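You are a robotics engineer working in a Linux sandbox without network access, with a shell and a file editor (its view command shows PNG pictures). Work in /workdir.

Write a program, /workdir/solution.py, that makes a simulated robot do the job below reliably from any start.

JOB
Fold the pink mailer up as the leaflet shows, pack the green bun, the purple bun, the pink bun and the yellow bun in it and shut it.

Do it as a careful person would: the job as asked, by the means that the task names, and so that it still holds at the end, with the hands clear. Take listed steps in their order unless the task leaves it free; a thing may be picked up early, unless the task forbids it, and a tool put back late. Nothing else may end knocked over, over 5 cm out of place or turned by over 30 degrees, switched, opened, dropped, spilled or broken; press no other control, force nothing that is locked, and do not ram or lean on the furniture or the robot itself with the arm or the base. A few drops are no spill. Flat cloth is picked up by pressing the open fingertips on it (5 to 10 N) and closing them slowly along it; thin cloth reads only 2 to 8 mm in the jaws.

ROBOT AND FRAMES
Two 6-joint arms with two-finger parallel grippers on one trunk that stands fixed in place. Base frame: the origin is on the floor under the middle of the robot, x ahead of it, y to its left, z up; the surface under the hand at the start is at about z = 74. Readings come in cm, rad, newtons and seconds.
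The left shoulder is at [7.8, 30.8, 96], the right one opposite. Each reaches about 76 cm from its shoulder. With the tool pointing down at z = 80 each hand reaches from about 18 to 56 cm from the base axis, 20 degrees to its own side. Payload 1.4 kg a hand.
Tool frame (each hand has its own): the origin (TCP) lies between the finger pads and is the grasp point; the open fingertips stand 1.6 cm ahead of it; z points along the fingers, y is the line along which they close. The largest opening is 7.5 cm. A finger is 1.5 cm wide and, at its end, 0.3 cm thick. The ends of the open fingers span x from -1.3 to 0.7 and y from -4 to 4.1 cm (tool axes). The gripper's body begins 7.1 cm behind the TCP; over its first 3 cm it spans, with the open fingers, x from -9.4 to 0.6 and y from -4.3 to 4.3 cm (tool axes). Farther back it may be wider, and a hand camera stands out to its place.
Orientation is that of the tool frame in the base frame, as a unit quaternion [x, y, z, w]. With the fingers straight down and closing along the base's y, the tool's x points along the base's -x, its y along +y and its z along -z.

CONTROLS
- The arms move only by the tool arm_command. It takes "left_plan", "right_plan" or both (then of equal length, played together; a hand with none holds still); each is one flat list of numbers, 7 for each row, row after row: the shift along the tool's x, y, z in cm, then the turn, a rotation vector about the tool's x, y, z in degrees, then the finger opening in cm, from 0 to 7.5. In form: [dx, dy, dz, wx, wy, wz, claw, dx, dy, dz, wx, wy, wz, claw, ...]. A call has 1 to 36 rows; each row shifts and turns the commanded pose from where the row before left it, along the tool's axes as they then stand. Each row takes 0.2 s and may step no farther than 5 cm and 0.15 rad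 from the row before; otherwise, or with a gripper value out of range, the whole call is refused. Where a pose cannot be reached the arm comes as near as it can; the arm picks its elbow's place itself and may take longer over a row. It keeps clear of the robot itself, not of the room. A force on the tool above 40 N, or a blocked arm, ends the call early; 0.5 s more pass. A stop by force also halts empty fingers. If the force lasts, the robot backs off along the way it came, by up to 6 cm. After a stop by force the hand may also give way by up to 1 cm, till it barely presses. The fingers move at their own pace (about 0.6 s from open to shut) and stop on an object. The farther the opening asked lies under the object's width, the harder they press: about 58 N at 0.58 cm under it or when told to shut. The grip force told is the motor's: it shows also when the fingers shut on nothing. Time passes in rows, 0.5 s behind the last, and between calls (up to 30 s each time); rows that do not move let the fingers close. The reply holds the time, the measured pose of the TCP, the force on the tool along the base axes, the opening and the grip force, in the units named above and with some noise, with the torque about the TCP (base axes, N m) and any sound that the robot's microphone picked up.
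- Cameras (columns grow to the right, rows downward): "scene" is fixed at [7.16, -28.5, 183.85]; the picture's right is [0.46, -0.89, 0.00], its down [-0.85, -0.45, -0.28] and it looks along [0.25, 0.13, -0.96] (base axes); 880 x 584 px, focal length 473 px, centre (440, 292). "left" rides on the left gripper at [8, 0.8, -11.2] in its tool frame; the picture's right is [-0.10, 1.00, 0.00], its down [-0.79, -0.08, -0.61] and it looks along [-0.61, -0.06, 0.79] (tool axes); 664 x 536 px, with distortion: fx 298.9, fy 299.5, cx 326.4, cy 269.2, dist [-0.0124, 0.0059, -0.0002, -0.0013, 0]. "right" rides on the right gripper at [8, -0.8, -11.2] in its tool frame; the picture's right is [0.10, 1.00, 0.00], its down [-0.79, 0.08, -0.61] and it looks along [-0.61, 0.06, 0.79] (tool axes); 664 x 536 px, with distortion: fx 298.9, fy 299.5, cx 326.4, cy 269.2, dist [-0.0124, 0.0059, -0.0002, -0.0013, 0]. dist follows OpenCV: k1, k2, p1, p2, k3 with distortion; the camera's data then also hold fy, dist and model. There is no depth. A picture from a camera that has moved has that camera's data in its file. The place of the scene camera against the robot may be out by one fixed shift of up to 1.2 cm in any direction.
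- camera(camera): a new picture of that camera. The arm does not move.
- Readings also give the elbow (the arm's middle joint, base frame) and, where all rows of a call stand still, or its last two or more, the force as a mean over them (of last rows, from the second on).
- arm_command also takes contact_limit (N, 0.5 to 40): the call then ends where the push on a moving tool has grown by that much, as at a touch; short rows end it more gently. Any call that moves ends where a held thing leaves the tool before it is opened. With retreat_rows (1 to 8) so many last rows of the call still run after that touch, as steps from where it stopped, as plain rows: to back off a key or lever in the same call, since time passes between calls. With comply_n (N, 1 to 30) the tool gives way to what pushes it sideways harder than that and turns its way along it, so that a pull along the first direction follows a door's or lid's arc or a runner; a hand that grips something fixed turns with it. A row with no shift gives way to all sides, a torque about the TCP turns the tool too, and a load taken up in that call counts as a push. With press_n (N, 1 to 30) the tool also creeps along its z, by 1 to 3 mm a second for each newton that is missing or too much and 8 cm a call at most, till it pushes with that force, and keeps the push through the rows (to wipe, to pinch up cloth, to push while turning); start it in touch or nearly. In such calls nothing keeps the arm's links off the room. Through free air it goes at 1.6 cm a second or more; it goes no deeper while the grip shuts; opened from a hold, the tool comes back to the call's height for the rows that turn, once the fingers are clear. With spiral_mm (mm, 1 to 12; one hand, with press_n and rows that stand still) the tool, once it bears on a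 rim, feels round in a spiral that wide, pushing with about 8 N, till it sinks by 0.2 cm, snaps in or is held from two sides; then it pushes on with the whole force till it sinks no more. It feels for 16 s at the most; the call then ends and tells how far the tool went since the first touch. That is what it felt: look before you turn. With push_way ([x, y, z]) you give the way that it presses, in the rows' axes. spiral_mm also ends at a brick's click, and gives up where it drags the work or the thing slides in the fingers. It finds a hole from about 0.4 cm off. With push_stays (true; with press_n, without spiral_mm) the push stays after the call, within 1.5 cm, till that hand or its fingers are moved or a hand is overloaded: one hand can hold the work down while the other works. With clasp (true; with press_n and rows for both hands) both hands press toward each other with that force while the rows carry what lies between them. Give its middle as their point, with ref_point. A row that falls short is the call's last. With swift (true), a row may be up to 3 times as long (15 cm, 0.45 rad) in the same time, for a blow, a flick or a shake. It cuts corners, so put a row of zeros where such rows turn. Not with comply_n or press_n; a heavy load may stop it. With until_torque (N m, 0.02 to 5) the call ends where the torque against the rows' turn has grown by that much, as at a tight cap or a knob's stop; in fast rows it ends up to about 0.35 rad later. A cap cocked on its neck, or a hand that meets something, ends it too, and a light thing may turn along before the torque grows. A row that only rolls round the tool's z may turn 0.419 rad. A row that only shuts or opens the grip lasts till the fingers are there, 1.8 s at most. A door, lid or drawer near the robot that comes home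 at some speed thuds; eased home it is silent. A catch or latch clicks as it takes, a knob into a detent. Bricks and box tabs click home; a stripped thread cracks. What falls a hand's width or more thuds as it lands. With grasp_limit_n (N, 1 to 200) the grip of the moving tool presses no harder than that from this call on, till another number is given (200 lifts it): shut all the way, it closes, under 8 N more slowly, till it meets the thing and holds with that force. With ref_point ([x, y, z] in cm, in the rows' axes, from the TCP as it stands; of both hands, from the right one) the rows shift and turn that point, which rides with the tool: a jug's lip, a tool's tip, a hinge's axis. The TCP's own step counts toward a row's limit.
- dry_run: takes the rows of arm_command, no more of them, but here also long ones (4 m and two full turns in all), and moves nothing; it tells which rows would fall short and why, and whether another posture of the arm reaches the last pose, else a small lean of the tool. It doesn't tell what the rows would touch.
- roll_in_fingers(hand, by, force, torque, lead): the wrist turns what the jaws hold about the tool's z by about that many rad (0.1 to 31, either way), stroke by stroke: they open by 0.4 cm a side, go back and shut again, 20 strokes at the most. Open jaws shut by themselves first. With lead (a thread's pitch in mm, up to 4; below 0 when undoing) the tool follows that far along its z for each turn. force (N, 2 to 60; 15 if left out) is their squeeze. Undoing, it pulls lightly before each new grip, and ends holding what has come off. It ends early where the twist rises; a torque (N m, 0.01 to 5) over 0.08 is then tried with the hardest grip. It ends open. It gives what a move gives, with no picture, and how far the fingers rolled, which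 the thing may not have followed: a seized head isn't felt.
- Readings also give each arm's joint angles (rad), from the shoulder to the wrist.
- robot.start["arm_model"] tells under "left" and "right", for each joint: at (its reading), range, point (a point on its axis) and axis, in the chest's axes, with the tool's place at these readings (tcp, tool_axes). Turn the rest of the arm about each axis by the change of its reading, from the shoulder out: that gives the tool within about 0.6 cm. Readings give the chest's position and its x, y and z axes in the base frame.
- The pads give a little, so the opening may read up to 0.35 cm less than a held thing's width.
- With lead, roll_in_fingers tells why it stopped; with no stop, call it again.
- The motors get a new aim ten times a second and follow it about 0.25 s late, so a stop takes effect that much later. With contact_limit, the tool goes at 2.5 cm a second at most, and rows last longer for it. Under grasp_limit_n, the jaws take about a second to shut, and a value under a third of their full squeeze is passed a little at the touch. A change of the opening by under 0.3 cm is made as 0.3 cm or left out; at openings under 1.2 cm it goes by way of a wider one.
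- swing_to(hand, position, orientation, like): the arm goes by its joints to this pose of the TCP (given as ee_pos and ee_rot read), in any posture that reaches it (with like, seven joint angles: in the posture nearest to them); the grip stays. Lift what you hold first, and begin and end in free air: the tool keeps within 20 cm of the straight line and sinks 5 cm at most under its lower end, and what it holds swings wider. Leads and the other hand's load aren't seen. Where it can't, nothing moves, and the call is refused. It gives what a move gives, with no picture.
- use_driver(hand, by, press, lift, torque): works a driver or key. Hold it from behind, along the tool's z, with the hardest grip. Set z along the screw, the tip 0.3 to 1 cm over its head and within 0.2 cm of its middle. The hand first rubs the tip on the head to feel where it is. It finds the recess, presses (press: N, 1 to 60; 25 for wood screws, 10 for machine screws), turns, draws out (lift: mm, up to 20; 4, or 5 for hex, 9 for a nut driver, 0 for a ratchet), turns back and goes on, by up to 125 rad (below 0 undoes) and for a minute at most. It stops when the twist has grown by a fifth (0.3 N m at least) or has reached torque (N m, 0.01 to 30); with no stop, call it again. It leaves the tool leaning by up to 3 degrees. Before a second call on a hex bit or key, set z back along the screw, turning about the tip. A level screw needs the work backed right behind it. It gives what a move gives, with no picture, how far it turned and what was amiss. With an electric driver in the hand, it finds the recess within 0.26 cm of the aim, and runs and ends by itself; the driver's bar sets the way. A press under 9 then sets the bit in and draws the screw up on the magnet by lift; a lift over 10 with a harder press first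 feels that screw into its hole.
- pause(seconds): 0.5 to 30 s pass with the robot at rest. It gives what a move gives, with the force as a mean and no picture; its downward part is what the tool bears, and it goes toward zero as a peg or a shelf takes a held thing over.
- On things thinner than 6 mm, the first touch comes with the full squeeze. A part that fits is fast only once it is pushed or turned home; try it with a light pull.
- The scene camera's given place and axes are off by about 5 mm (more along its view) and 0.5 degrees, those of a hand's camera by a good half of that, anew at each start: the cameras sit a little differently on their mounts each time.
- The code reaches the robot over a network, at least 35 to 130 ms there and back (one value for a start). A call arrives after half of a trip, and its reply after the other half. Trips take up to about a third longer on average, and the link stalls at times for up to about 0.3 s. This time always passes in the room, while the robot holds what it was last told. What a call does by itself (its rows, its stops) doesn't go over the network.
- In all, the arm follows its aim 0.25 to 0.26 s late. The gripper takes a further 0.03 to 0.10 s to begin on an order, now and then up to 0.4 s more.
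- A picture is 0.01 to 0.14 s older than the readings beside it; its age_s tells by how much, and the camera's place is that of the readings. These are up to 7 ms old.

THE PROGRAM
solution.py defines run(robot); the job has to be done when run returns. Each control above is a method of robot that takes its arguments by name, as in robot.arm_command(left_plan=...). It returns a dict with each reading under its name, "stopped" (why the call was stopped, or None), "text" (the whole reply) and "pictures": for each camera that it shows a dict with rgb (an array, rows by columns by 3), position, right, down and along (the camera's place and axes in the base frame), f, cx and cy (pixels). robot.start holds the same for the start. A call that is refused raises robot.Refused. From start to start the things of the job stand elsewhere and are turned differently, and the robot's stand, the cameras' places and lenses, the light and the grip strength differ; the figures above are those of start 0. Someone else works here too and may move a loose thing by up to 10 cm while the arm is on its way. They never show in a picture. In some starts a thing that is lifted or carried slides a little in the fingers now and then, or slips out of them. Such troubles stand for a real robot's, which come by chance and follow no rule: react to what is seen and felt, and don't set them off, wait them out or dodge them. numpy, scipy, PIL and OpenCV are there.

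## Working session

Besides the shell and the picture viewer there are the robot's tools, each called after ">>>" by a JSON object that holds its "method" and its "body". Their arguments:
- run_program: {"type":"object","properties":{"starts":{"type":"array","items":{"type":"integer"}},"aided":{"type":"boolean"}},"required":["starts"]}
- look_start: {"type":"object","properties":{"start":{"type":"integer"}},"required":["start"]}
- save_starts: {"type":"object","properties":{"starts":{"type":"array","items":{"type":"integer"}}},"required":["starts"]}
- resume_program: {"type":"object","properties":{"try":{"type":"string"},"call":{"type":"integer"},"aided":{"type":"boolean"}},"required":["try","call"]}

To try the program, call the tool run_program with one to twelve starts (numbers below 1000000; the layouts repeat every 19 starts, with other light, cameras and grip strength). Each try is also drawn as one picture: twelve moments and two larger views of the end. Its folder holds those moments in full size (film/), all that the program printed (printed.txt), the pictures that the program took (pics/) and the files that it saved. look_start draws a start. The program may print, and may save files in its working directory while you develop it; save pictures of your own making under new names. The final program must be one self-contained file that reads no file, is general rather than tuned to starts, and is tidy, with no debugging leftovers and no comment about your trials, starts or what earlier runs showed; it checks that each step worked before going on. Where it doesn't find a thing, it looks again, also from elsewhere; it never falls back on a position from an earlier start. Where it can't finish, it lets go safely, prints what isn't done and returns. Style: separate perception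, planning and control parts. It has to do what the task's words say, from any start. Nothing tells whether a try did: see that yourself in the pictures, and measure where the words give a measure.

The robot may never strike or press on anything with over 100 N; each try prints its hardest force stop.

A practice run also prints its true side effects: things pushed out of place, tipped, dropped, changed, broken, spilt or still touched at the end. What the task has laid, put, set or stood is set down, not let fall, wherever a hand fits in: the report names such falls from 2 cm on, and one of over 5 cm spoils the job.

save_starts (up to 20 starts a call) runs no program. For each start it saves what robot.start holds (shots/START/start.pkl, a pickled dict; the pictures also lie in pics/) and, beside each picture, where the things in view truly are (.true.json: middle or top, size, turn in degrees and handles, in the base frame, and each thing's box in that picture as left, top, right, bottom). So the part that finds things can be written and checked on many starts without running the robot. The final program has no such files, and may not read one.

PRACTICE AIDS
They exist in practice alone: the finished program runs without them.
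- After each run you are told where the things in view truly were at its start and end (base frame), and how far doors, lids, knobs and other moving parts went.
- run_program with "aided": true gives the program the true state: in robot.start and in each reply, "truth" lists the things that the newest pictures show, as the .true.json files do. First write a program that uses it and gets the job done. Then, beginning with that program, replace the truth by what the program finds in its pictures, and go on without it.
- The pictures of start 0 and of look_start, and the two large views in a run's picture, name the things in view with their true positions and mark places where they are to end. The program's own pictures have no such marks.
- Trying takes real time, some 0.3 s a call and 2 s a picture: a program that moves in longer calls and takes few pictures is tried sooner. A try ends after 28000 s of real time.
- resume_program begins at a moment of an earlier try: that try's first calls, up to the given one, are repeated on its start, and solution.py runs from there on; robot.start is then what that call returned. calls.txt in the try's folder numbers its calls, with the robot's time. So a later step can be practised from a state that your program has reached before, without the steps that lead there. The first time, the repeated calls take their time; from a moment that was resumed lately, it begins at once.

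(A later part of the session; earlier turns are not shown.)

```bash
cd /workdir/dev; cat src/50_hands.py src/60_fold.py
```

```text
# ======================================================================== the job

def parked(hand):
    return place((27, 42 * SIDE[hand], 99), upright(hand))


class Hands:
    """Looking, and moving about among the things."""

    def __init__(self, robot):
        self.rig = Rig(robot)
        self.world = World(self.rig.cal)
        self.idle = set()

    @property
    def mailer(self):
        return self.world.mailer

    @mailer.setter
    def mailer(self, mailer):
        self.world.mailer = mailer

    def survey(self):
        """Find the flat blank, the leaflet and the table's edge in the scene picture."""
        rig, world = self.rig, self.world
        rig.play({h: rig.rows(h, parked(h), 7.5, step=4) for h in HANDS})
        scene = rig.look("scene")
        blank, _ = search_blank([scene])
        if blank is None:
            raise Unfinished("the mailer was not found")
        rig.card_colour["scene"] = scene.card_colour()
        scene.classify(rig.card_colour["scene"])
        for _ in range(2):
            fit = Fit([scene], Mailer(blank), {}, place_spread=(3, 3, 5))
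            blank, scene.pose = fit.mailer.pose, fit.cameras[0]
        self.mailer, rig.scene_pose = fit.mailer, scene.pose
        world.leaflet = leaflet_dots(find_leaflet([scene])[0])
        world.table_edge, world.table_sides = find_table([scene])
        note("survey", pose3(blank), fit.share(), "leaflet", world.leaflet[[0, 432]], "edge", world.table_edge)  # DEV

    def calibrate(self):
        """Look at the flat blank from several postures to learn each arm's errors."""
        rig, blank = self.rig, self.mailer.pose
        x, y = np.clip(blank[:2, 3], (30, -14), (38, 14))
        postures = [((2, 16, 22), (0.1, -0.1), 10), ((2, 16, 10), (0.0, -0.1), 90), ((-2, 12, 8), (0.1, -0.7), 85),
                    ((9, 14, 9), (0.5, -0.4), 30), ((3, 24, 8), (-0.2, 0.1), 0), ((3, 14, 9), (-0.1, -0.5), 0),
                    ((8, 18, 12), (0.2, 0.0), 50)]
        seen = {h: [] for h in HANDS}
        for (dx, dy, dz), (lean_x, lean_y), roll in postures:
            plans = {}
            for h in HANDS:
                s = SIDE[h]
                attitude = aim((lean_x, s * lean_y, -1), (-cosd(roll), s * sind(roll), 0))
                plans[h] = rig.rows(h, place((x + dx, y + s * dy, TABLE + dz), attitude), step=4, swing=8)
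            rig.play(plans)
            for h in HANDS:
                view = rig.look(h)
                camera, covariance, share = fit_camera_to_blank(view, blank, len(rig.cal[h].views) < 3)
                note("cal", h, share, untwist(inverse(view.pose) @ camera))  # DEV
                if share > 0.55:
                    rig.cal[h].add(view.read, camera, covariance)
                    seen[h].append(view)
        for h in HANDS:
            cal = rig.cal[h]
            if len(seen[h]) < 4:
                raise Unfinished("the %s camera did not make out the flat mailer" % h)
            rig.card_colour[h] = np.median([view.card_colour() for view in seen[h]], axis=0)
            tips = find_fingertips(seen[h], cal.mount())
            if tips is not None:
                cal.fingertips = (FINGERTIPS, tips)
                cal.solve()
            note("x", cal.x)  # DEV

    def other_arm(self, hand):
        other = OTHER[hand]
        return self.world.arm(other, self.rig.goal(other), self.rig.opening[other])

    def go(self, hand, pose, opening=None, load=0.0):
        """Move to a pose by a free way, with a load of this radius."""
        rig, cal = self.rig, self.rig.cal[hand]
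        opening = rig.opening[hand] if opening is None else opening
        self.make_room(hand, [pose])
        room = Room(cal, np.vstack([self.mailer.dots(), self.world.things()]), self.other_arm(hand), load)
        begin, end = cal.joints_for(rig.goal(hand)), cal.joints_for(pose)
        begin = arm_joints(hand, rig.read(hand)) if begin is None else begin
        way = None if joint_margin(end) < 1 else room.route(begin, end, BUN if load else max(opening, rig.opening[hand]))
        if way is None:
            note("no way", hand, joint_margin(end), end is not None and room.gaps(end, opening), room.gaps(begin, opening))  # DEV
            raise Setback("no free way for the %s hand" % hand)
        self.idle.discard(hand)
        rig.play({hand: rig.route_rows(hand, way, opening)}, holding=bool(load))
        rig.retrim(hand)

    def best_pose(self, hand, poses, width=0.0, other_arm=None, **how):
        """The first of the poses that has the most room."""
        other_arm = self.other_arm(hand) if other_arm is None else other_arm
        scored = [(self.world.hand_score(hand, self.mailer, p, width, other_arm, **how) - 0.01 * i, p) for i, p in enumerate(poses)]
        note("best pose", hand, np.argmax([s for s, _ in scored]), "%.2f" % max(s for s, _ in scored))  # DEV
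        return max(scored, key=lambda found: found[0])[1]

    def stand_by(self, hand):
        """Take the hand out of the way, to where its camera sees the mailer."""
        self.go(hand, self.best_pose(hand, watch_poses(hand, apply(self.mailer.pose, (0, 6 * SIDE[hand], 3))), 3.0), 3.0)
        self.idle.add(hand)

    def make_room(self, hand, poses, states=()):
        """Park the other hand if it stands by where this one, or the mailer, is about to pass."""
        other = OTHER[hand]
        if other in self.idle:
            balls = self.other_arm(hand)
            arms = [arm for arm in (self.world.arm(hand, pose, 7.5) for pose in poses) if arm is not None]
            if min([gap_to_balls(*balls, *arm) - 1.5 for arm in arms] + [gap_to_balls(*balls, m.dots()[::3]) for m in states] + [9]) < 2.0:
                self.idle.discard(other)
                self.go(other, parked(other))

    def observe(self, cameras, scans=(), loose=2.0):
        """Bring the model up to date from new pictures. `scans` names creases with the angles that they may have."""
        views = [self.rig.look(camera) for camera in cameras]
        spreads = {name: 0.5 if name.endswith(("top", "inner", "outer")) and abs(angle) < 1 else loose
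                   for name, angle in self.mailer.angles.items() if name not in self.mailer.locked()}
        spreads["base"] = 4.0 if self.mailer.angles["base"] > 3 else 0.1
        spreads.update({name: 8.0 for name, _ in scans})
        fit = self.fit(views, self.mailer, spreads, scans)
        if fit.share()[0] < 0.55:
            found = self.fit(views, search_mailer(views, self.mailer), spreads, scans)
            fit = max(fit, found, key=lambda f: f.support.sum())
        report(self, views, fit)  # DEV
        if fit.share()[0] < 0.4:
            raise Setback("the mailer was not made out")
        self.mailer = fit.mailer
        return fit

    @staticmethod
    def fit(views, mailer, spreads, scans):
        for _ in range(2):
            for name, angles in scans:
                mailer = mailer.folded({name: scan_crease(views, mailer, name, angles)[0]})
            fit = Fit(views, mailer, spreads)
            mailer = fit.mailer
        return fit

    def hold_down(self, hand, spots, busy):
        """Press the card on the table at one of the spots, clear of the other hand at its `busy` pose."""
        width = 4.0
        poses = [self.mailer.pose @ place((x, y, CARD), upright(hand, roll), (0, 0, TIP)) for x, y in spots for roll in (0, 40, 90, -40)]
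        pose = self.best_pose(hand, poses, width, self.world.arm(OTHER[hand], busy, 5.0), touching=True)
        self.go(hand, shift(0, 0, 2.5) @ pose, width)
        higher = self.rig.touch_down(hand, pose)
        self.rig.move(hand, shift(0, 0, higher - 0.7) @ pose)
        show(self, hand, "hold %.2f" % higher)  # DEV

    def lift_off(self, hand):
        self.rig.nudge(hand, (0, 0, 3.5))

    def pinch(self, hand):
        """Shut the fingers on a flap."""
        self.rig.move(hand, self.rig.goal(hand), 0.0, rest=3, grasp_limit_n=200)
        show(self, hand, "pinch %.2f" % self.rig.width(hand))  # DEV
        if not 0.08 < self.rig.width(hand) < 0.7:
            raise Setback("the %s hand missed a flap" % hand)

    def take(self, grip, opening=3.0, back=4.0, bend=(), scans=(), cameras=()):
        """Take hold of a flap that stands free. Shutting the fingers changes the creases by `bend`."""
        def held():
            return self.mailer.folded({name: self.mailer.angles[name] + by for name, by in bend})

        hand = grip.hand
        self.go(hand, grip.pose(held()) @ shift(0, 0, -back), opening)
        self.observe([hand, *cameras], scans)
        self.rig.move(hand, [grip.pose(held()) @ shift(0, 0, -back), grip.pose(held())], step=1.5)
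        self.rig.settle(hand, 0.25)
        self.pinch(hand)
        self.mailer = held()

    def let_go(self, hand, opening=3.0, back=4.0):
        pose = self.rig.goal(hand)
        self.rig.play({hand: [(pose, opening)] * 2 + self.rig.rows(hand, pose @ shift(0, 0, -back), opening, step=1.5)})

    def lead(self, grip, states, press=0.0, pace=1.0):
        """Lead the held flap through these states of the mailer."""
        path = [self.mailer]
        for state in states:
            change = untwist(inverse(grip.pose(path[-1])) @ grip.pose(state))
            path += between(path[-1], state, int(max(np.linalg.norm(change[:3]) / 1.5, np.linalg.norm(change[3:]) / 5) / pace) + 1)
        poses = [shift(0, 0, -press) @ grip.pose(m) for m in path[1:]]
        self.make_room(grip.hand, poses[::-2], path[::-2])
        self.rig.move(grip.hand, poses)
        self.mailer = path[-1]
        show(self, grip.hand, "led w %.2f" % self.rig.width(grip.hand))  # DEV
        if self.rig.width(grip.hand) < 0.08:
            raise Setback("a flap slipped from the %s hand" % grip.hand)


class Folder(Hands):
    LIFT = 72.0

    def poke(self, hand):
        """Rub the back ear's edge up with one pad, till the ear stays off the table."""
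        rig, ear, reach = self.rig, hand + " back ear", 4.75
        self.go(hand, poke_pose(hand, self.mailer, reach + 0.8, 2.5), POKE_WIDTH)
        self.observe([hand])
        table = rig.touch_down(hand, poke_pose(hand, self.mailer, reach + 0.8, 0.0))
        show(self, hand, "table %.2f" % table)  # DEV
        path = [(reach + 0.8, -0.1), (reach - 1.3, -0.1), (reach - 1.3, -0.1)]
        path += [(reach * cosd(a) - 1.3, reach * sind(a)) for a in (3, 6, 10, 15, 20, 25, 30, 35, 40, 42, 42, 42)]
        rig.move(hand, [poke_pose(hand, self.mailer, out, table + up) for out, up in path], step=0.6)
        show(self, hand, "poked")  # DEV
        rig.move(hand, poke_pose(hand, self.mailer, reach + 1.5, 4.0), step=1.5)
        self.observe([hand], [(ear, np.arange(0, 30, 2.0))])
        if self.mailer.angles[ear] < 7:
            raise Setback("the ear did not come up")

    def lift_back_wall(self):
        """Raise the back wall and the lid by an ear. Returns the grip, which goes on holding it."""
        rig, world = self.rig, self.world

        def score(grip):
            return min(world.hand_score(grip.hand, self.mailer, pose, POKE_WIDTH, touching=True) for pose in
                       (poke_pose(grip.hand, self.mailer, 5.5, 0), *scoop_poses(grip, self.mailer))) + 0.01 * SIDE[grip.hand] * yaw_of(self.mailer.pose)

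        grip = max((ear_grip(h, "back", 20, 3.25, 3.2) for h in HANDS), key=score)
        hand, helper = grip.hand, OTHER[grip.hand]
        self.hold_down(helper, [(7.9, y * SIDE[helper]) for y in (7, 3)], poke_pose(hand, self.mailer, 3, 0))
        self.poke(hand)
        beside, around = scoop_poses(grip, self.mailer)
        self.go(hand, shift(0, 0, 2) @ beside, SCOOP_WIDTH)
        rig.move(hand, [beside, around], step=1.2)
        self.pinch(hand)
        self.mailer = self.mailer.folded({grip.panel: SCOOP_ANGLE})
        self.lift_off(helper)
        self.stand_by(helper)
        here = self.mailer.pose
        wish = (here[0, 3], -SIDE[hand] * here[1, 3], -SIDE[hand] * yaw_of(here))
        stand = world.best_stand(hand, wish, lambda p: world.held_score(grip, lift_states(grip, self.mailer.moved(p), self.LIFT)))
        self.lead(grip, [self.mailer.moved(stand)], press=-0.1)
        self.lead(grip, lift_states(grip, self.mailer, self.LIFT), press=0.1)
        rig.wait(5)
        self.lead(grip, [self.mailer.folded({"back": rest_after(self.LIFT), grip.panel: 35})])
        return grip

    def carry(self, grip, wish, score):
        """Slide the mailer, with its creases at rest, to the best place near the wished one."""
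        stand = self.world.best_stand(grip.hand, wish, lambda pose: score(self.mailer.moved(pose)))
        self.lead(grip, [self.mailer.moved(stand)], press=-0.1)

    def crease(self, grip, wish, peak):
        """Hold a wall bent well past its goal, and ease it back to where it rests."""
        wall = HINGES[grip.panel][0]
        self.carry(grip, wish, lambda m: self.world.held_score(grip, [m] + crease_states(grip, m, peak + 4)))
        states = crease_states(grip, self.mailer, peak + 4)
        self.lead(grip, states, press=0.15)
        self.rig.look(OTHER[grip.hand])  # DEV
        show(self, grip.hand, "peak")  # DEV
        self.rig.wait(8)
        self.lead(grip, states[-2:0:-1] + [self.mailer.folded({wall: rest_after(peak), grip.panel: 0})])

    def change_hands(self, first):
        """Pass the back wall to the other hand, whose ear is still flat, and give its crease a first set."""
        world, second = self.world, ear_grip(OTHER[first.hand], "back")

        def score(m):
            raised = m.folded({"back": 58})
            return min(world.held_score(first, [m, raised]),
                       world.held_score(second, [raised] + between(raised, m.folded({"back": 120}), 3), 4.0))

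        self.carry(first, (35, -6, 8), score)
        self.lead(first, [self.mailer.folded({"back": 60})], press=0.1)
        self.take(second, scans=[("back", np.arange(45, 66, 3.0))])
        self.let_go(first.hand)
        self.mailer = self.mailer.folded({first.panel: 24})
        self.stand_by(first.hand)
        self.lead(second, [self.mailer.folded({"back": 75})], press=0.1)
        self.crease(second, (37, 0, 0), 153)
        return second

    def take_front_wall(self, back_grip):
        """One hand tips the front off the table, and the other takes the front wall by its ear."""
        world, grip = self.world, ear_grip(OTHER[back_grip.hand], "front", 40)

        def tipped(m):
            return m.folded({"base": 24, "back": m.angles["back"] - 9})

        def score(m):
            held = tipped(m).folded({"base": 20, "front": 14})
            return min(world.held_score(back_grip, [tipped(m), m], 4.0),
                       world.held_score(grip, [held, m.folded({"front": 55}), m.folded({"front": 106})], 4.0))

        self.carry(back_grip, (36, -8, -22), score)
        rest = self.mailer.angles["back"]
        self.lead(back_grip, [tipped(self.mailer)], press=0.05)
        self.take(grip, bend=[("base", -4), ("front", 14)], scans=[("base", np.arange(14, 30, 2.0))], cameras=["scene"])
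        self.let_go(back_grip.hand)
        self.stand_by(back_grip.hand)
        self.lead(grip, [self.mailer.folded({"base": 0, "front": 55, "back": rest - 11})])
        return grip

    def raise_walls(self):
        back = self.change_hands(self.lift_back_wall())
        save(self, "back1")  # DEV
        front = self.take_front_wall(back)
        save(self, "front1")  # DEV
        self.finish_walls(front)

    def finish_walls(self, front):
        self.lead(front, [self.mailer.folded({"front": 75})], press=0.1)
        self.crease(front, (36, 8, 10), 124)
        self.carry(front, (38, 0, 0), lambda m: self.world.held_score(front, [m], 4.0))
        self.let_go(front.hand)
        self.stand_by(front.hand)
        self.observe([*HANDS, "scene"], [("back", np.arange(60, 100, 3.0)), ("front", np.arange(55, 90, 3.0))])
        save(self, "walls")  # DEV

    def steady(self, hand, *how):
        """Take the mailer by its front wall."""
        grip = wall_grip(hand, *how)
        self.take(grip, 2.6, 4.5)
        return grip

    def present(self, grip, poses, wish=None, folds=({},), staying=True):
        """Bring the mailer to where the other hand reaches `poses(mailer)` well, and hold it down there."""
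        world, here = self.world, self.mailer.pose

        def score(m):
            held = grip.pose(m)
            return min(world.stand_score(m), *(world.reach_score(grip.hand, m.folded(f), [held, held @ shift(0, 0, -5)]) for f in folds),
                       world.reach_score(OTHER[grip.hand], m, poses(m), world.arm(grip.hand, held, 0.0) if staying else None))

        self.lead(grip, [self.mailer.folded({"front": 88})])
        self.carry(grip, wish or (here[0, 3], -SIDE[grip.hand] * here[1, 3], -SIDE[grip.hand] * yaw_of(here)), score)
        self.lead(grip, [self.mailer], press=0.3)

    def release(self, grip):
        self.lead(grip, [self.mailer])
        self.let_go(grip.hand, 2.2, 4.5)
        self.stand_by(grip.hand)

    def fold_flap(self, grip, kind, peak=152):
        """Push an ear or a wing round with the shut fingertips. Both arms yield to its spring, so the aim is led on as they do."""
        rig, hand = self.rig, OTHER[grip.hand]
        flap = hand + " " + kind
        self.present(grip, lambda m: [push_pose(hand, m, kind, a) @ shift(0, 0, -back) for a, back in ((-20, 4), (-20, 0), (62, 5), (peak, 0))])
        self.go(hand, push_pose(hand, self.mailer, kind, self.mailer.angles[flap] - 20) @ shift(0, 0, -4), 0.0)
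        self.observe([hand])
        first, held, extra = self.mailer.angles[flap] - 20, rig.at(grip.hand), np.zeros(3)
        rig.follow(hand, [(push_pose(hand, self.mailer, kind, first) @ shift(0, 0, -back), 0.0) for back in (4, 0)])
        for angle in [*np.linspace(first, peak, int((peak - first) / 18) + 2)[1:], peak]:
            axes = self.mailer.folded({flap: angle}).frame(flap)[:3, :3]
            goal = push_pose(hand, self.mailer, kind, angle, np.interp(angle, (0, 50, 110, peak), (0, 0.7, 0.7, 0.4)))
            rig.follow(hand, [(shift(*axes @ extra) @ goal, 0.0)])
            yielded = (rig.at(grip.hand) @ inverse(held) @ goal - goal)[:3, 3] * (1, 1, 0)
            extra += axes.T @ (goal[:3, 3] + yielded - rig.at(hand)[:3, 3])
            extra *= min(1.0, 3.5 / np.linalg.norm(extra))
            show(self, hand, "push %.0f extra %s yield %s" % (angle, extra, yielded))  # DEV
        rig.wait(5)
        rows = [(push_pose(hand, self.mailer, kind, a), 0.0) for a in np.linspace(peak, 62, 9)]
        rig.follow(hand, rows + [(rows[-1][0] @ shift(0, 0, -5), 0.0)], step=1.5, swing=7)
        self.mailer = self.mailer.folded({flap: rest_after(peak)})
        self.observe([hand], [(flap, np.arange(40, 112, 3.0))])

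    def straighten(self, hand):
        """Pull the back wall upright by the lid's wing."""
        grip = wing_grip(hand)
        self.take(grip)
        self.lead(grip, [self.mailer.folded({"back": 92, "lid": 3, grip.panel: 5})])
        self.rig.wait(3)
        self.lead(grip, [self.mailer.folded({"back": 87, "lid": 0, grip.panel: 2})])
        self.let_go(hand)
        self.observe([hand], [("back", np.arange(70, 93, 2.0))])

    def raise_end(self, grip):
        """Tip the mailer so that the other hand gets under its end flap, and push that flap upright."""
        rig, hand = self.rig, OTHER[grip.hand]
        self.present(grip, lambda m: [end_push_row(hand, m, 4, 0, 4.4, 60, -3.0)[0] @ shift(0, 0, -4), end_push_row(hand, m, 80, 30, 4.4, 60)[0]])
        flat = self.mailer
        self.lead(grip, [flat.folded({"base": 18})])
        under = end_push_row(hand, flat, 4, 0, 4.4, 60, -3.0)[0]
        self.go(hand, under @ shift(0, 0, -4), 0.0)
        self.observe([hand], [("base", np.arange(10, 24, 2.0))])
        rig.move(hand, under, step=1.5)
        rig.follow(hand, [end_push_row(hand, flat, 18, 4, 4.4, 60, -3.0)])
        self.lead(grip, [flat], press=0.5)
        show(self, hand, "under")  # DEV
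        rig.follow(hand, [end_push_row(hand, flat, a, a / 3, 4.4, 60, -3.0 + a / 32) for a in (30, 45, 60, 80)])
        rig.look(hand)  # DEV
        show(self, hand, "upright")  # DEV
        rows = [end_push_row(hand, flat, a, a / 4, 4.4, 60) for a in (60, 38)]
        rig.follow(hand, rows + [(rows[-1][0] @ shift(0, 0, -4), 0.0)], step=1.5)
        self.mailer = end_state(hand, flat, 42, 10)
        self.observe([hand], [(hand + " outer", np.arange(20, 62, 3.0))])

    def roll_end(self, hand):
        """Push the end flap up, and roll its inner wall over between the fingers till the tab stands in its slot."""
        rig = self.rig
        outer = self.mailer.angles[hand + " outer"] - 8
        self.go(hand, end_push_row(hand, self.mailer, outer, 10, 4.4, 60)[0] @ shift(0, 0, -3), 0.0)
        self.observe([hand])
        rig.follow(hand, [end_push_row(hand, self.mailer, a, a / 3, 4.4, 60) for a in np.linspace(outer, 78, 4)])
        rig.follow(hand, [roll_row(hand, self.mailer, *a) for a in ROLL], step=0.7)
        show(self, hand, "rolled w %.2f" % rig.width(hand))  # DEV
        home = roll_row(hand, self.mailer, 90, 180, 4.9)[0]
        rig.move(hand, home, 0.0, step=0.2, rest=5, holding=False, grasp_limit_n=35)
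        show(self, hand, "squeezed w %.2f" % rig.width(hand))  # DEV
        if not 0.6 < rig.width(hand) < 1.15:
            raise Setback("the inner wall did not come home")
        rig.play({hand: [(home, 1.3), (home, 1.3), (shift(0, 0, -0.3) @ home, 1.3), (shift(0, 0, -0.3) @ home, 1.3)]}, holding=False, grasp_limit_n=200)
        show(self, hand, "eased w %.2f" % rig.width(hand))  # DEV
        self.let_go(hand, 2.5, 8)
        self.mailer = self.mailer.folded({hand + " outer": 90, hand + " top": 78, hand + " inner": 102})
        self.observe([hand])

    def seat_end(self, hand):
        """Press on the rolled wall's top till its tab clicks."""
        rig = self.rig
        rig.move(hand, seat_pose(hand, self.mailer, 8.0), 0.0, rest=2, holding=False)
        rig.insist(hand, seat_pose(hand, self.mailer, 7.6))
        rig.nudge(hand, (0, 0, -1.8), step=0.5, rest=1)
        show(self, hand, "pressed %s" % rig.heard("click"))  # DEV
        rig.nudge(hand, (0, 0, 3.5))
        self.mailer = self.mailer.folded({hand + " outer": 90, hand + " top": 90, hand + " inner": 90})
```

```bash
cd /workdir/dev; cat src/38_planbuns.py src/70_pack.py src/75_shut.py src/34_buns.py; cat x_pack.py
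```

```text
BUN_PLACES = {"green": (7.6, 8.15), "purple": (2.0, 2.72), "pink": (-3.5, -2.72), "yellow": (-8.6, -8.15)}
BUN_ROW, PACK_LEANS, TABLE_LEANS = -0.4, (0, 10, 20, 30), (0, 10, 20, -10, 30, -20, 40, -30, 48, 54, 58)


def bun_grip(hand, heading, lean):
    """The tool in a bun's frame: from above, and leaning back toward its camera. A flat reach holds with the very tips."""
    return turn("z", heading) @ place((0, 0, 2.75), upright(hand, 0, lean), (-0.3, 0, 0.5 + max(lean - 40, 0) / 25))


def bun_look(hand, heading, lean):
    """The tool in a bun's frame while its camera looks down on the bun before that grip."""
    return turn("z", heading) @ shift(-0.36 * max(lean - 25, 0), 0, 0) @ bun_grip(hand, 0, min(lean, 25)) @ shift(0, 0, -7)


def bun_place(hand, mailer, y):
    """A bun in the mailer, turned so that a hand at heading 0 has its camera toward its own end."""
    return mailer.pose @ shift(BUN_ROW, y, CARD) @ turn("z", -90 * SIDE[hand])


def within_reach(world, hand, pose):
    """The pose, drawn toward the shoulder if the elbow would be all but straight."""
    inward = unit((arm_foot(hand)[:3, 3] - pose[:3, 3]) * (1, 1, 0))
    for by in np.arange(0, 2.1, 0.25):
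        q = world.cal[hand].joints_for(shift(*by * inward) @ pose)
        if q is not None and q[2] > JOINT_LOW[2] + 0.08:
            break
    return shift(*by * inward) @ pose


def pick_score(world, hand, colour, pose):
    """Room for taking or leaving a bun on the table at this pose of the tool, and for looking at it first."""
    return min(world.hand_score(hand, world.mailer, pose @ shift(0, 0, -back), 7.5, without=[colour]) for back in (0, 7))


def best_pick(world, hand, colour, leans):
    """The best way to take a bun: (score, heading, lean). Fingers that come a little askew square it up."""
    best = (-9.0, 0, 0)
    for skew, lean, heading in itertools.product((0, 12, -12, 24, -24), leans, (0, 90, -90, 180)):
        cost = 0.004 * abs(lean) + 0.0002 * abs(heading) + 0.015 * abs(skew)
        if 1.0 - cost > best[0]:
            score = pick_score(world, hand, colour, world.buns[colour] @ bun_grip(hand, heading + skew, lean))
            best = max(best, (min(score, 1.0) - cost, heading + skew, lean))
    return best


def in_the_way(bun):
    """Is a bun where the mailer and the hands will be while it is folded?"""
    return abs(bun[1, 3]) < 41 and bun[0, 3] < 62


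def best_siding(world, hand, colour, lean, near):
    """A free place for a bun at the hand's side of the table, close to where it is now."""
    others = [pose[:2, 3] for name, pose in world.buns.items() if name != colour] + [(0, 0)]
    card, best = cKDTree(world.mailer.dots()[:, :2]), (-9.0, None)
    for x, y, yaw in itertools.product((32, 38, 44, 50), (45, 49), (0, 45, 90, -45, 135, 180)):
        spot = on_table(x, SIDE[hand] * y, SIDE[hand] * yaw)
        free = min(np.linalg.norm(others - spot[:2, 3], axis=1).min() - 9, card.query(spot[:2, 3])[0] - 5,
                   x - world.table_edge - 4, world.table_sides[hand] - y - 4, 1.0)
        cost = 0.005 * np.linalg.norm(spot[:2, 3] - near[:2, 3]) + 0.001 * abs(yaw) + 0.03 * (49 - y)
        if free - cost > best[0]:
            score = min(free, pick_score(world, hand, colour, spot @ bun_grip(hand, 0, lean))) - cost
            best = max(best, (score, spot), key=lambda found: found[0])
    note("siding", colour, "%.2f" % best[0], pose3(best[1]))  # DEV
    return best[1]


class Packer(Hands):
    """Moves the buns."""
    SOFT_GRIP = 3.5

    def sight_bun(self, hand, colour):
        """Correct a bun's place from the hand's camera."""
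        finder = BunFinder(self.rig.look(hand))
        pose, score = finder.fit(self.world.buns[colour], 3.0)
        note("sight", colour, pose3(pose), "%.2f" % score, finder.colour_at(pose), untwist(inverse(self.world.buns[colour]) @ pose)[[0, 1, 5]])  # DEV
        if score < 0.45 or finder.colour_at(pose) != colour:
            raise Setback("the %s bun is not where it was" % colour)
        self.world.buns[colour] = pose

    def pick_bun(self, hand, colour, heading, lean):
        rig, buns, grip = self.rig, self.world.buns, bun_grip(hand, heading, lean)
        self.go(hand, buns[colour] @ bun_look(hand, heading, lean), 7.5)
        self.sight_bun(hand, colour)
        pose = within_reach(self.world, hand, buns[colour] @ grip)
        rig.move(hand, shift(0, 0, 1) @ pose @ shift(0, 0, -5), step=2.5)
        rig.retrim(hand)
        rig.move(hand, pose, step=1.5)
        rig.settle(hand, 0.2)
        rig.look(hand)  # DEV
        rig.move(hand, pose, 0.0, rest=8, grasp_limit_n=self.SOFT_GRIP)
        show(self, hand, "bun w %.2f f %.1f" % (rig.width(hand), rig.state[hand + "_grasp_force"]))  # DEV
        del buns[colour]
        rig.move(hand, shift(0, 0, 2.5) @ pose @ shift(0, 0, -max(lean - 30, 0) / 25), step=1.0, rest=2)
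        rig.look(hand)  # DEV
        show(self, hand, "lifted w %.2f" % rig.width(hand))  # DEV
        if not 3.8 < rig.width(hand) < 5.3:
            raise Setback("the %s bun is not in the hand" % colour)

    def set_bun_down(self, hand, colour, spot, lean, spare):
        """Lower the held bun onto its spot, open the fingers by so much and draw back."""
        rig, pose = self.rig, spot @ bun_grip(hand, 0, lean)
        rig.move(hand, shift(0, 0, 0.6) @ pose, step=1.0)
        rig.settle(hand)
        rig.move(hand, shift(0, 0, -0.2) @ pose, step=0.4)
        rig.look(hand)  # DEV
        show(self, hand, "set w %.2f" % rig.width(hand))  # DEV
        rig.move(hand, rig.goal(hand), rig.width(hand) + spare, rest=3, holding=False)
        rig.move(hand, pose @ shift(0, 0, -7), step=1.5, holding=False)
        self.world.buns[colour] = spot

    def set_aside(self, hand, colour):
        world = self.world
        score, heading, lean = best_pick(world, hand, colour, TABLE_LEANS)
        note("pick", colour, score, heading, lean)  # DEV
        spot = best_siding(world, hand, colour, lean, world.buns[colour])
        self.pick_bun(hand, colour, heading, lean)
        self.go(hand, shift(0, 0, 2.5) @ spot @ bun_grip(hand, 0, lean), load=3.4)
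        self.set_bun_down(hand, colour, spot, lean, 2.5)

    def pack(self, colour):
        rig, world = self.rig, self.world
        hand = "left" if BUN_PLACES[colour][1] > 0 else "right"
        _, heading, lean = best_pick(world, hand, colour, PACK_LEANS)
        note("pick", colour, _, heading, lean)  # DEV
        self.pick_bun(hand, colour, heading, lean)
        enter, spot = (bun_place(hand, self.mailer, y) for y in BUN_PLACES[colour])
        self.go(hand, shift(0, 0, 7.5) @ enter @ bun_grip(hand, 0, lean), load=3.4)
        rig.settle(hand)
        rig.look(hand)  # DEV
        rig.move(hand, shift(0, 0, 0.8) @ enter @ bun_grip(hand, 0, lean), step=1.0)
        self.set_bun_down(hand, colour, spot, lean, 0.9)
        rig.look(hand)  # DEV
        show(self, hand, "left it")  # DEV


class Shutter(Folder):
    """Folds the lid's flaps and shuts it."""

    def fold_tuck(self, grip):
        """With the tray held, take the tuck by its end and crease it."""
        tuck, peak = tuck_grip(OTHER[grip.hand]), 86

        def poses(m):
            return [tuck.pose(m) @ shift(0, 0, -4), tuck.pose(m.folded({"tuck": peak}))]

        self.present(grip, poses, (34, -9, -21), [{"tuck": 12}, {"tuck": 40}])
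        self.take(tuck)
        self.lead(tuck, [self.mailer.folded({"tuck": peak})])
        self.rig.wait(6)
        self.lead(tuck, [self.mailer.folded({"tuck": rest_after(peak - 6)})])
        self.let_go(tuck.hand)
        self.stand_by(tuck.hand)


BUN_COLOURS = {"green": (-0.40, -0.45), "purple": (-0.20, 0.16), "pink": (-0.01, 0.0), "yellow": (-0.15, -0.38)}
PACK = np.vstack([block((-2.4, 2.4), (-2.4, 2.4), (0, 0.55)), block((-2.15, 2.15), (-2.15, 2.15), [BUN_HEIGHT])])


class BunFinder:
    """Finds the buns in a picture: each is a coloured swirl under a clear cover on a gold foot."""

    def __init__(self, view):
        self.view = view
        self.red, self.blue = view.red - view.card[0], view.blue - view.card[1]
        wood = view.wood > 0
        table = [np.median(layer[wood][::7]) for layer in (self.red, self.blue)] if wood.sum() > 2000 else (-0.07, -0.33)
        odd = np.clip((np.hypot((self.red - table[0]) / 0.07, (self.blue - table[1]) / 0.11) - 0.6) / 0.8, 0, 1)
        self.bare = (1 - odd).astype(np.float32)
        around = cv2.blur(view.light * self.bare, (71, 71)) / (cv2.blur(self.bare, (71, 71)) + 1e-4)
        self.pack = (odd * (view.light > around - 0.25) * ((view.light < around + 0.6) | (self.blue < -0.3))).astype(np.float32)
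        self.gold = (self.pack * (self.blue < table[1] - 0.12) * (self.red > -0.25)).astype(np.float32)

    def spots(self):
        """Small things of a bun's colour amid bare table, the likeliest first: (colour, pose)."""
        cell = 0.4
        xs, ys = np.arange(10, 88, cell), np.arange(-72, 72, cell)
        pixels, depth = self.view.project(np.stack(np.meshgrid(xs, ys, [TABLE + 2.1], indexing="ij"), -1)[:, :, 0])
        known = self.view.holds(pixels) & (depth > 8) & (depth < self.view.f / 2.5)
        radii = np.hypot(*np.meshgrid(*[np.arange(-15, 16) * cell] * 2))

        def mean(layer, inner, outer):
            ring = ((radii >= inner) & (radii <= outer)).astype(np.float32)
            return cv2.filter2D((sample(layer, pixels) * known).astype(np.float32), -1, ring / ring.sum())

        blob = mean(self.pack, 0, 2.6) * np.minimum(mean(self.bare, 4.2, 6.0) + 0.2, 1) * np.minimum(0.5 + 15 * mean(self.gold, 1.5, 4.5), 1)
        red, blue, found = mean(self.red, 0, 1.1), mean(self.blue, 0, 1.1), []
        for colour, hue in BUN_COLOURS.items():
            score = (blob * np.exp(-((red - hue[0]) / 0.14) ** 4 - ((blue - hue[1]) / 0.2) ** 4)).astype(np.float32)
            for _ in range(3):
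                i, j = np.unravel_index(score.argmax(), score.shape)
                if score[i, j] > 0.3:
                    found.append((float(score[i, j]), colour, on_table(xs[i], ys[j], 0)))
                score[max(i - 10, 0):i + 11, max(j - 10, 0):j + 11] = 0
        return [(colour, pose) for _, colour, pose in sorted(found, key=lambda spot: -spot[0])]

    def fit(self, guess, reach=2.0):
        """The pose near the guess at which the pack's silhouette fits best, and how well it does, from 0 to 1."""
        view, pose, score = self.view, guess, 0.0
        votes = self.pack * (1 - view.pink) - self.bare - 0.5 * view.pink
        for far, yaws in ((reach, np.arange(-45, 45, 7.5)), (0.6, np.arange(-8, 8.1, 2))):
            middle, depth = view.project(apply(pose, (0, 0, 2)))
            if depth < 6 or not view.holds(middle):
                return guess, 0.0
            dot = depth / view.f / 0.1
            slack, size = int(far / 0.1), 56
            patch = cv2.warpAffine(votes, np.c_[np.eye(2) * dot, size + slack - middle * dot], (2 * (size + slack) + 1,) * 2)
            tried = []
            for yaw in yaws:
                corners = (view.project(apply(pose @ turn("z", yaw), PACK))[0] - middle) * dot + size
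                inside = cv2.fillConvexPoly(np.zeros((2 * size + 1,) * 2, np.uint8), cv2.convexHull(np.round(corners * 16).astype(np.int32)), 1, shift=4)
                deep, clear = (cv2.distanceTransform(mask, cv2.DIST_L2, 3) for mask in (inside, 1 - inside))
                stencil = (inside * np.clip(1.5 - deep / 8, 0.15, 1) - (1 - inside) * np.clip(1.5 - clear / 8, 0, 1)).astype(np.float32)
                _, best, _, at = cv2.minMaxLoc(cv2.matchTemplate(patch, stencil / np.abs(stencil).sum(), cv2.TM_CCORR))
                tried.append((best, yaw, at))
            score, yaw, at = max(tried)
            point = meet_level(view.pose, view.rays(middle + (np.array(at) - slack) / dot), pose[2, 3] + 2)[0][0]
            pose = shift(*point[:2], pose[2, 3]) @ turn("z", yaw_of(pose) + yaw)
        return pose, float(score)

    def colour_at(self, pose):
        """The colour of the bun at this pose, or None if it has none of the four."""
        pixels = self.view.project(apply(pose, block(*[np.linspace(-0.7, 0.7, 4)] * 2, (1.7, 2.1, 2.5))))[0]
        hue = np.array([np.median(sample(layer, pixels)) for layer in (self.red, self.blue)])
        misses = {colour: np.linalg.norm((hue - own) * (1.4, 1)) for colour, own in BUN_COLOURS.items()}
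        colour = min(misses, key=misses.get)
        return colour if misses[colour] < 0.26 else None

    def buns(self):
        """For each colour that is seen, its pose and how well it fits."""
        found = {}
        for colour, guess in self.spots():
            pose, score = self.fit(guess)
            if score > found.get(colour, (None, 0.42))[1] and self.colour_at(pose) == colour:
                found[colour] = (pose, score)
        return found


@guarded
def run(robot):
    job=load(robot,'045_start10','tray'); rig=job.rig
    job.mailer=job.mailer.folded({n:90 for n in job.mailer.locked()})
    job.observe([*HANDS,'scene']); 
    job.world.buns={c:p for c,(p,s) in BunFinder(rig.look('scene')).buns().items()}; note({c:pose3(p) for c,p in job.world.buns.items()}); buntruth(job)
    g=job.steady('right'); job.carry(g,(35,0,0),lambda m:job.world.reach_score('right',m,[g.pose(m)])); job.release(g); job.observe([*HANDS,'scene'])
    for c in ('green','pink'):
        h='left' if c=='green' else 'right'
        job.set_aside(h,c); buntruth(job)
    for c in BUN_PLACES:
        job.pack(c); buntruth(job)
        if c in ('purple','yellow'): job.stand_by('left' if c=='purple' else 'right'); job.observe([*HANDS,'scene'])
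    save(job,'packed')
```

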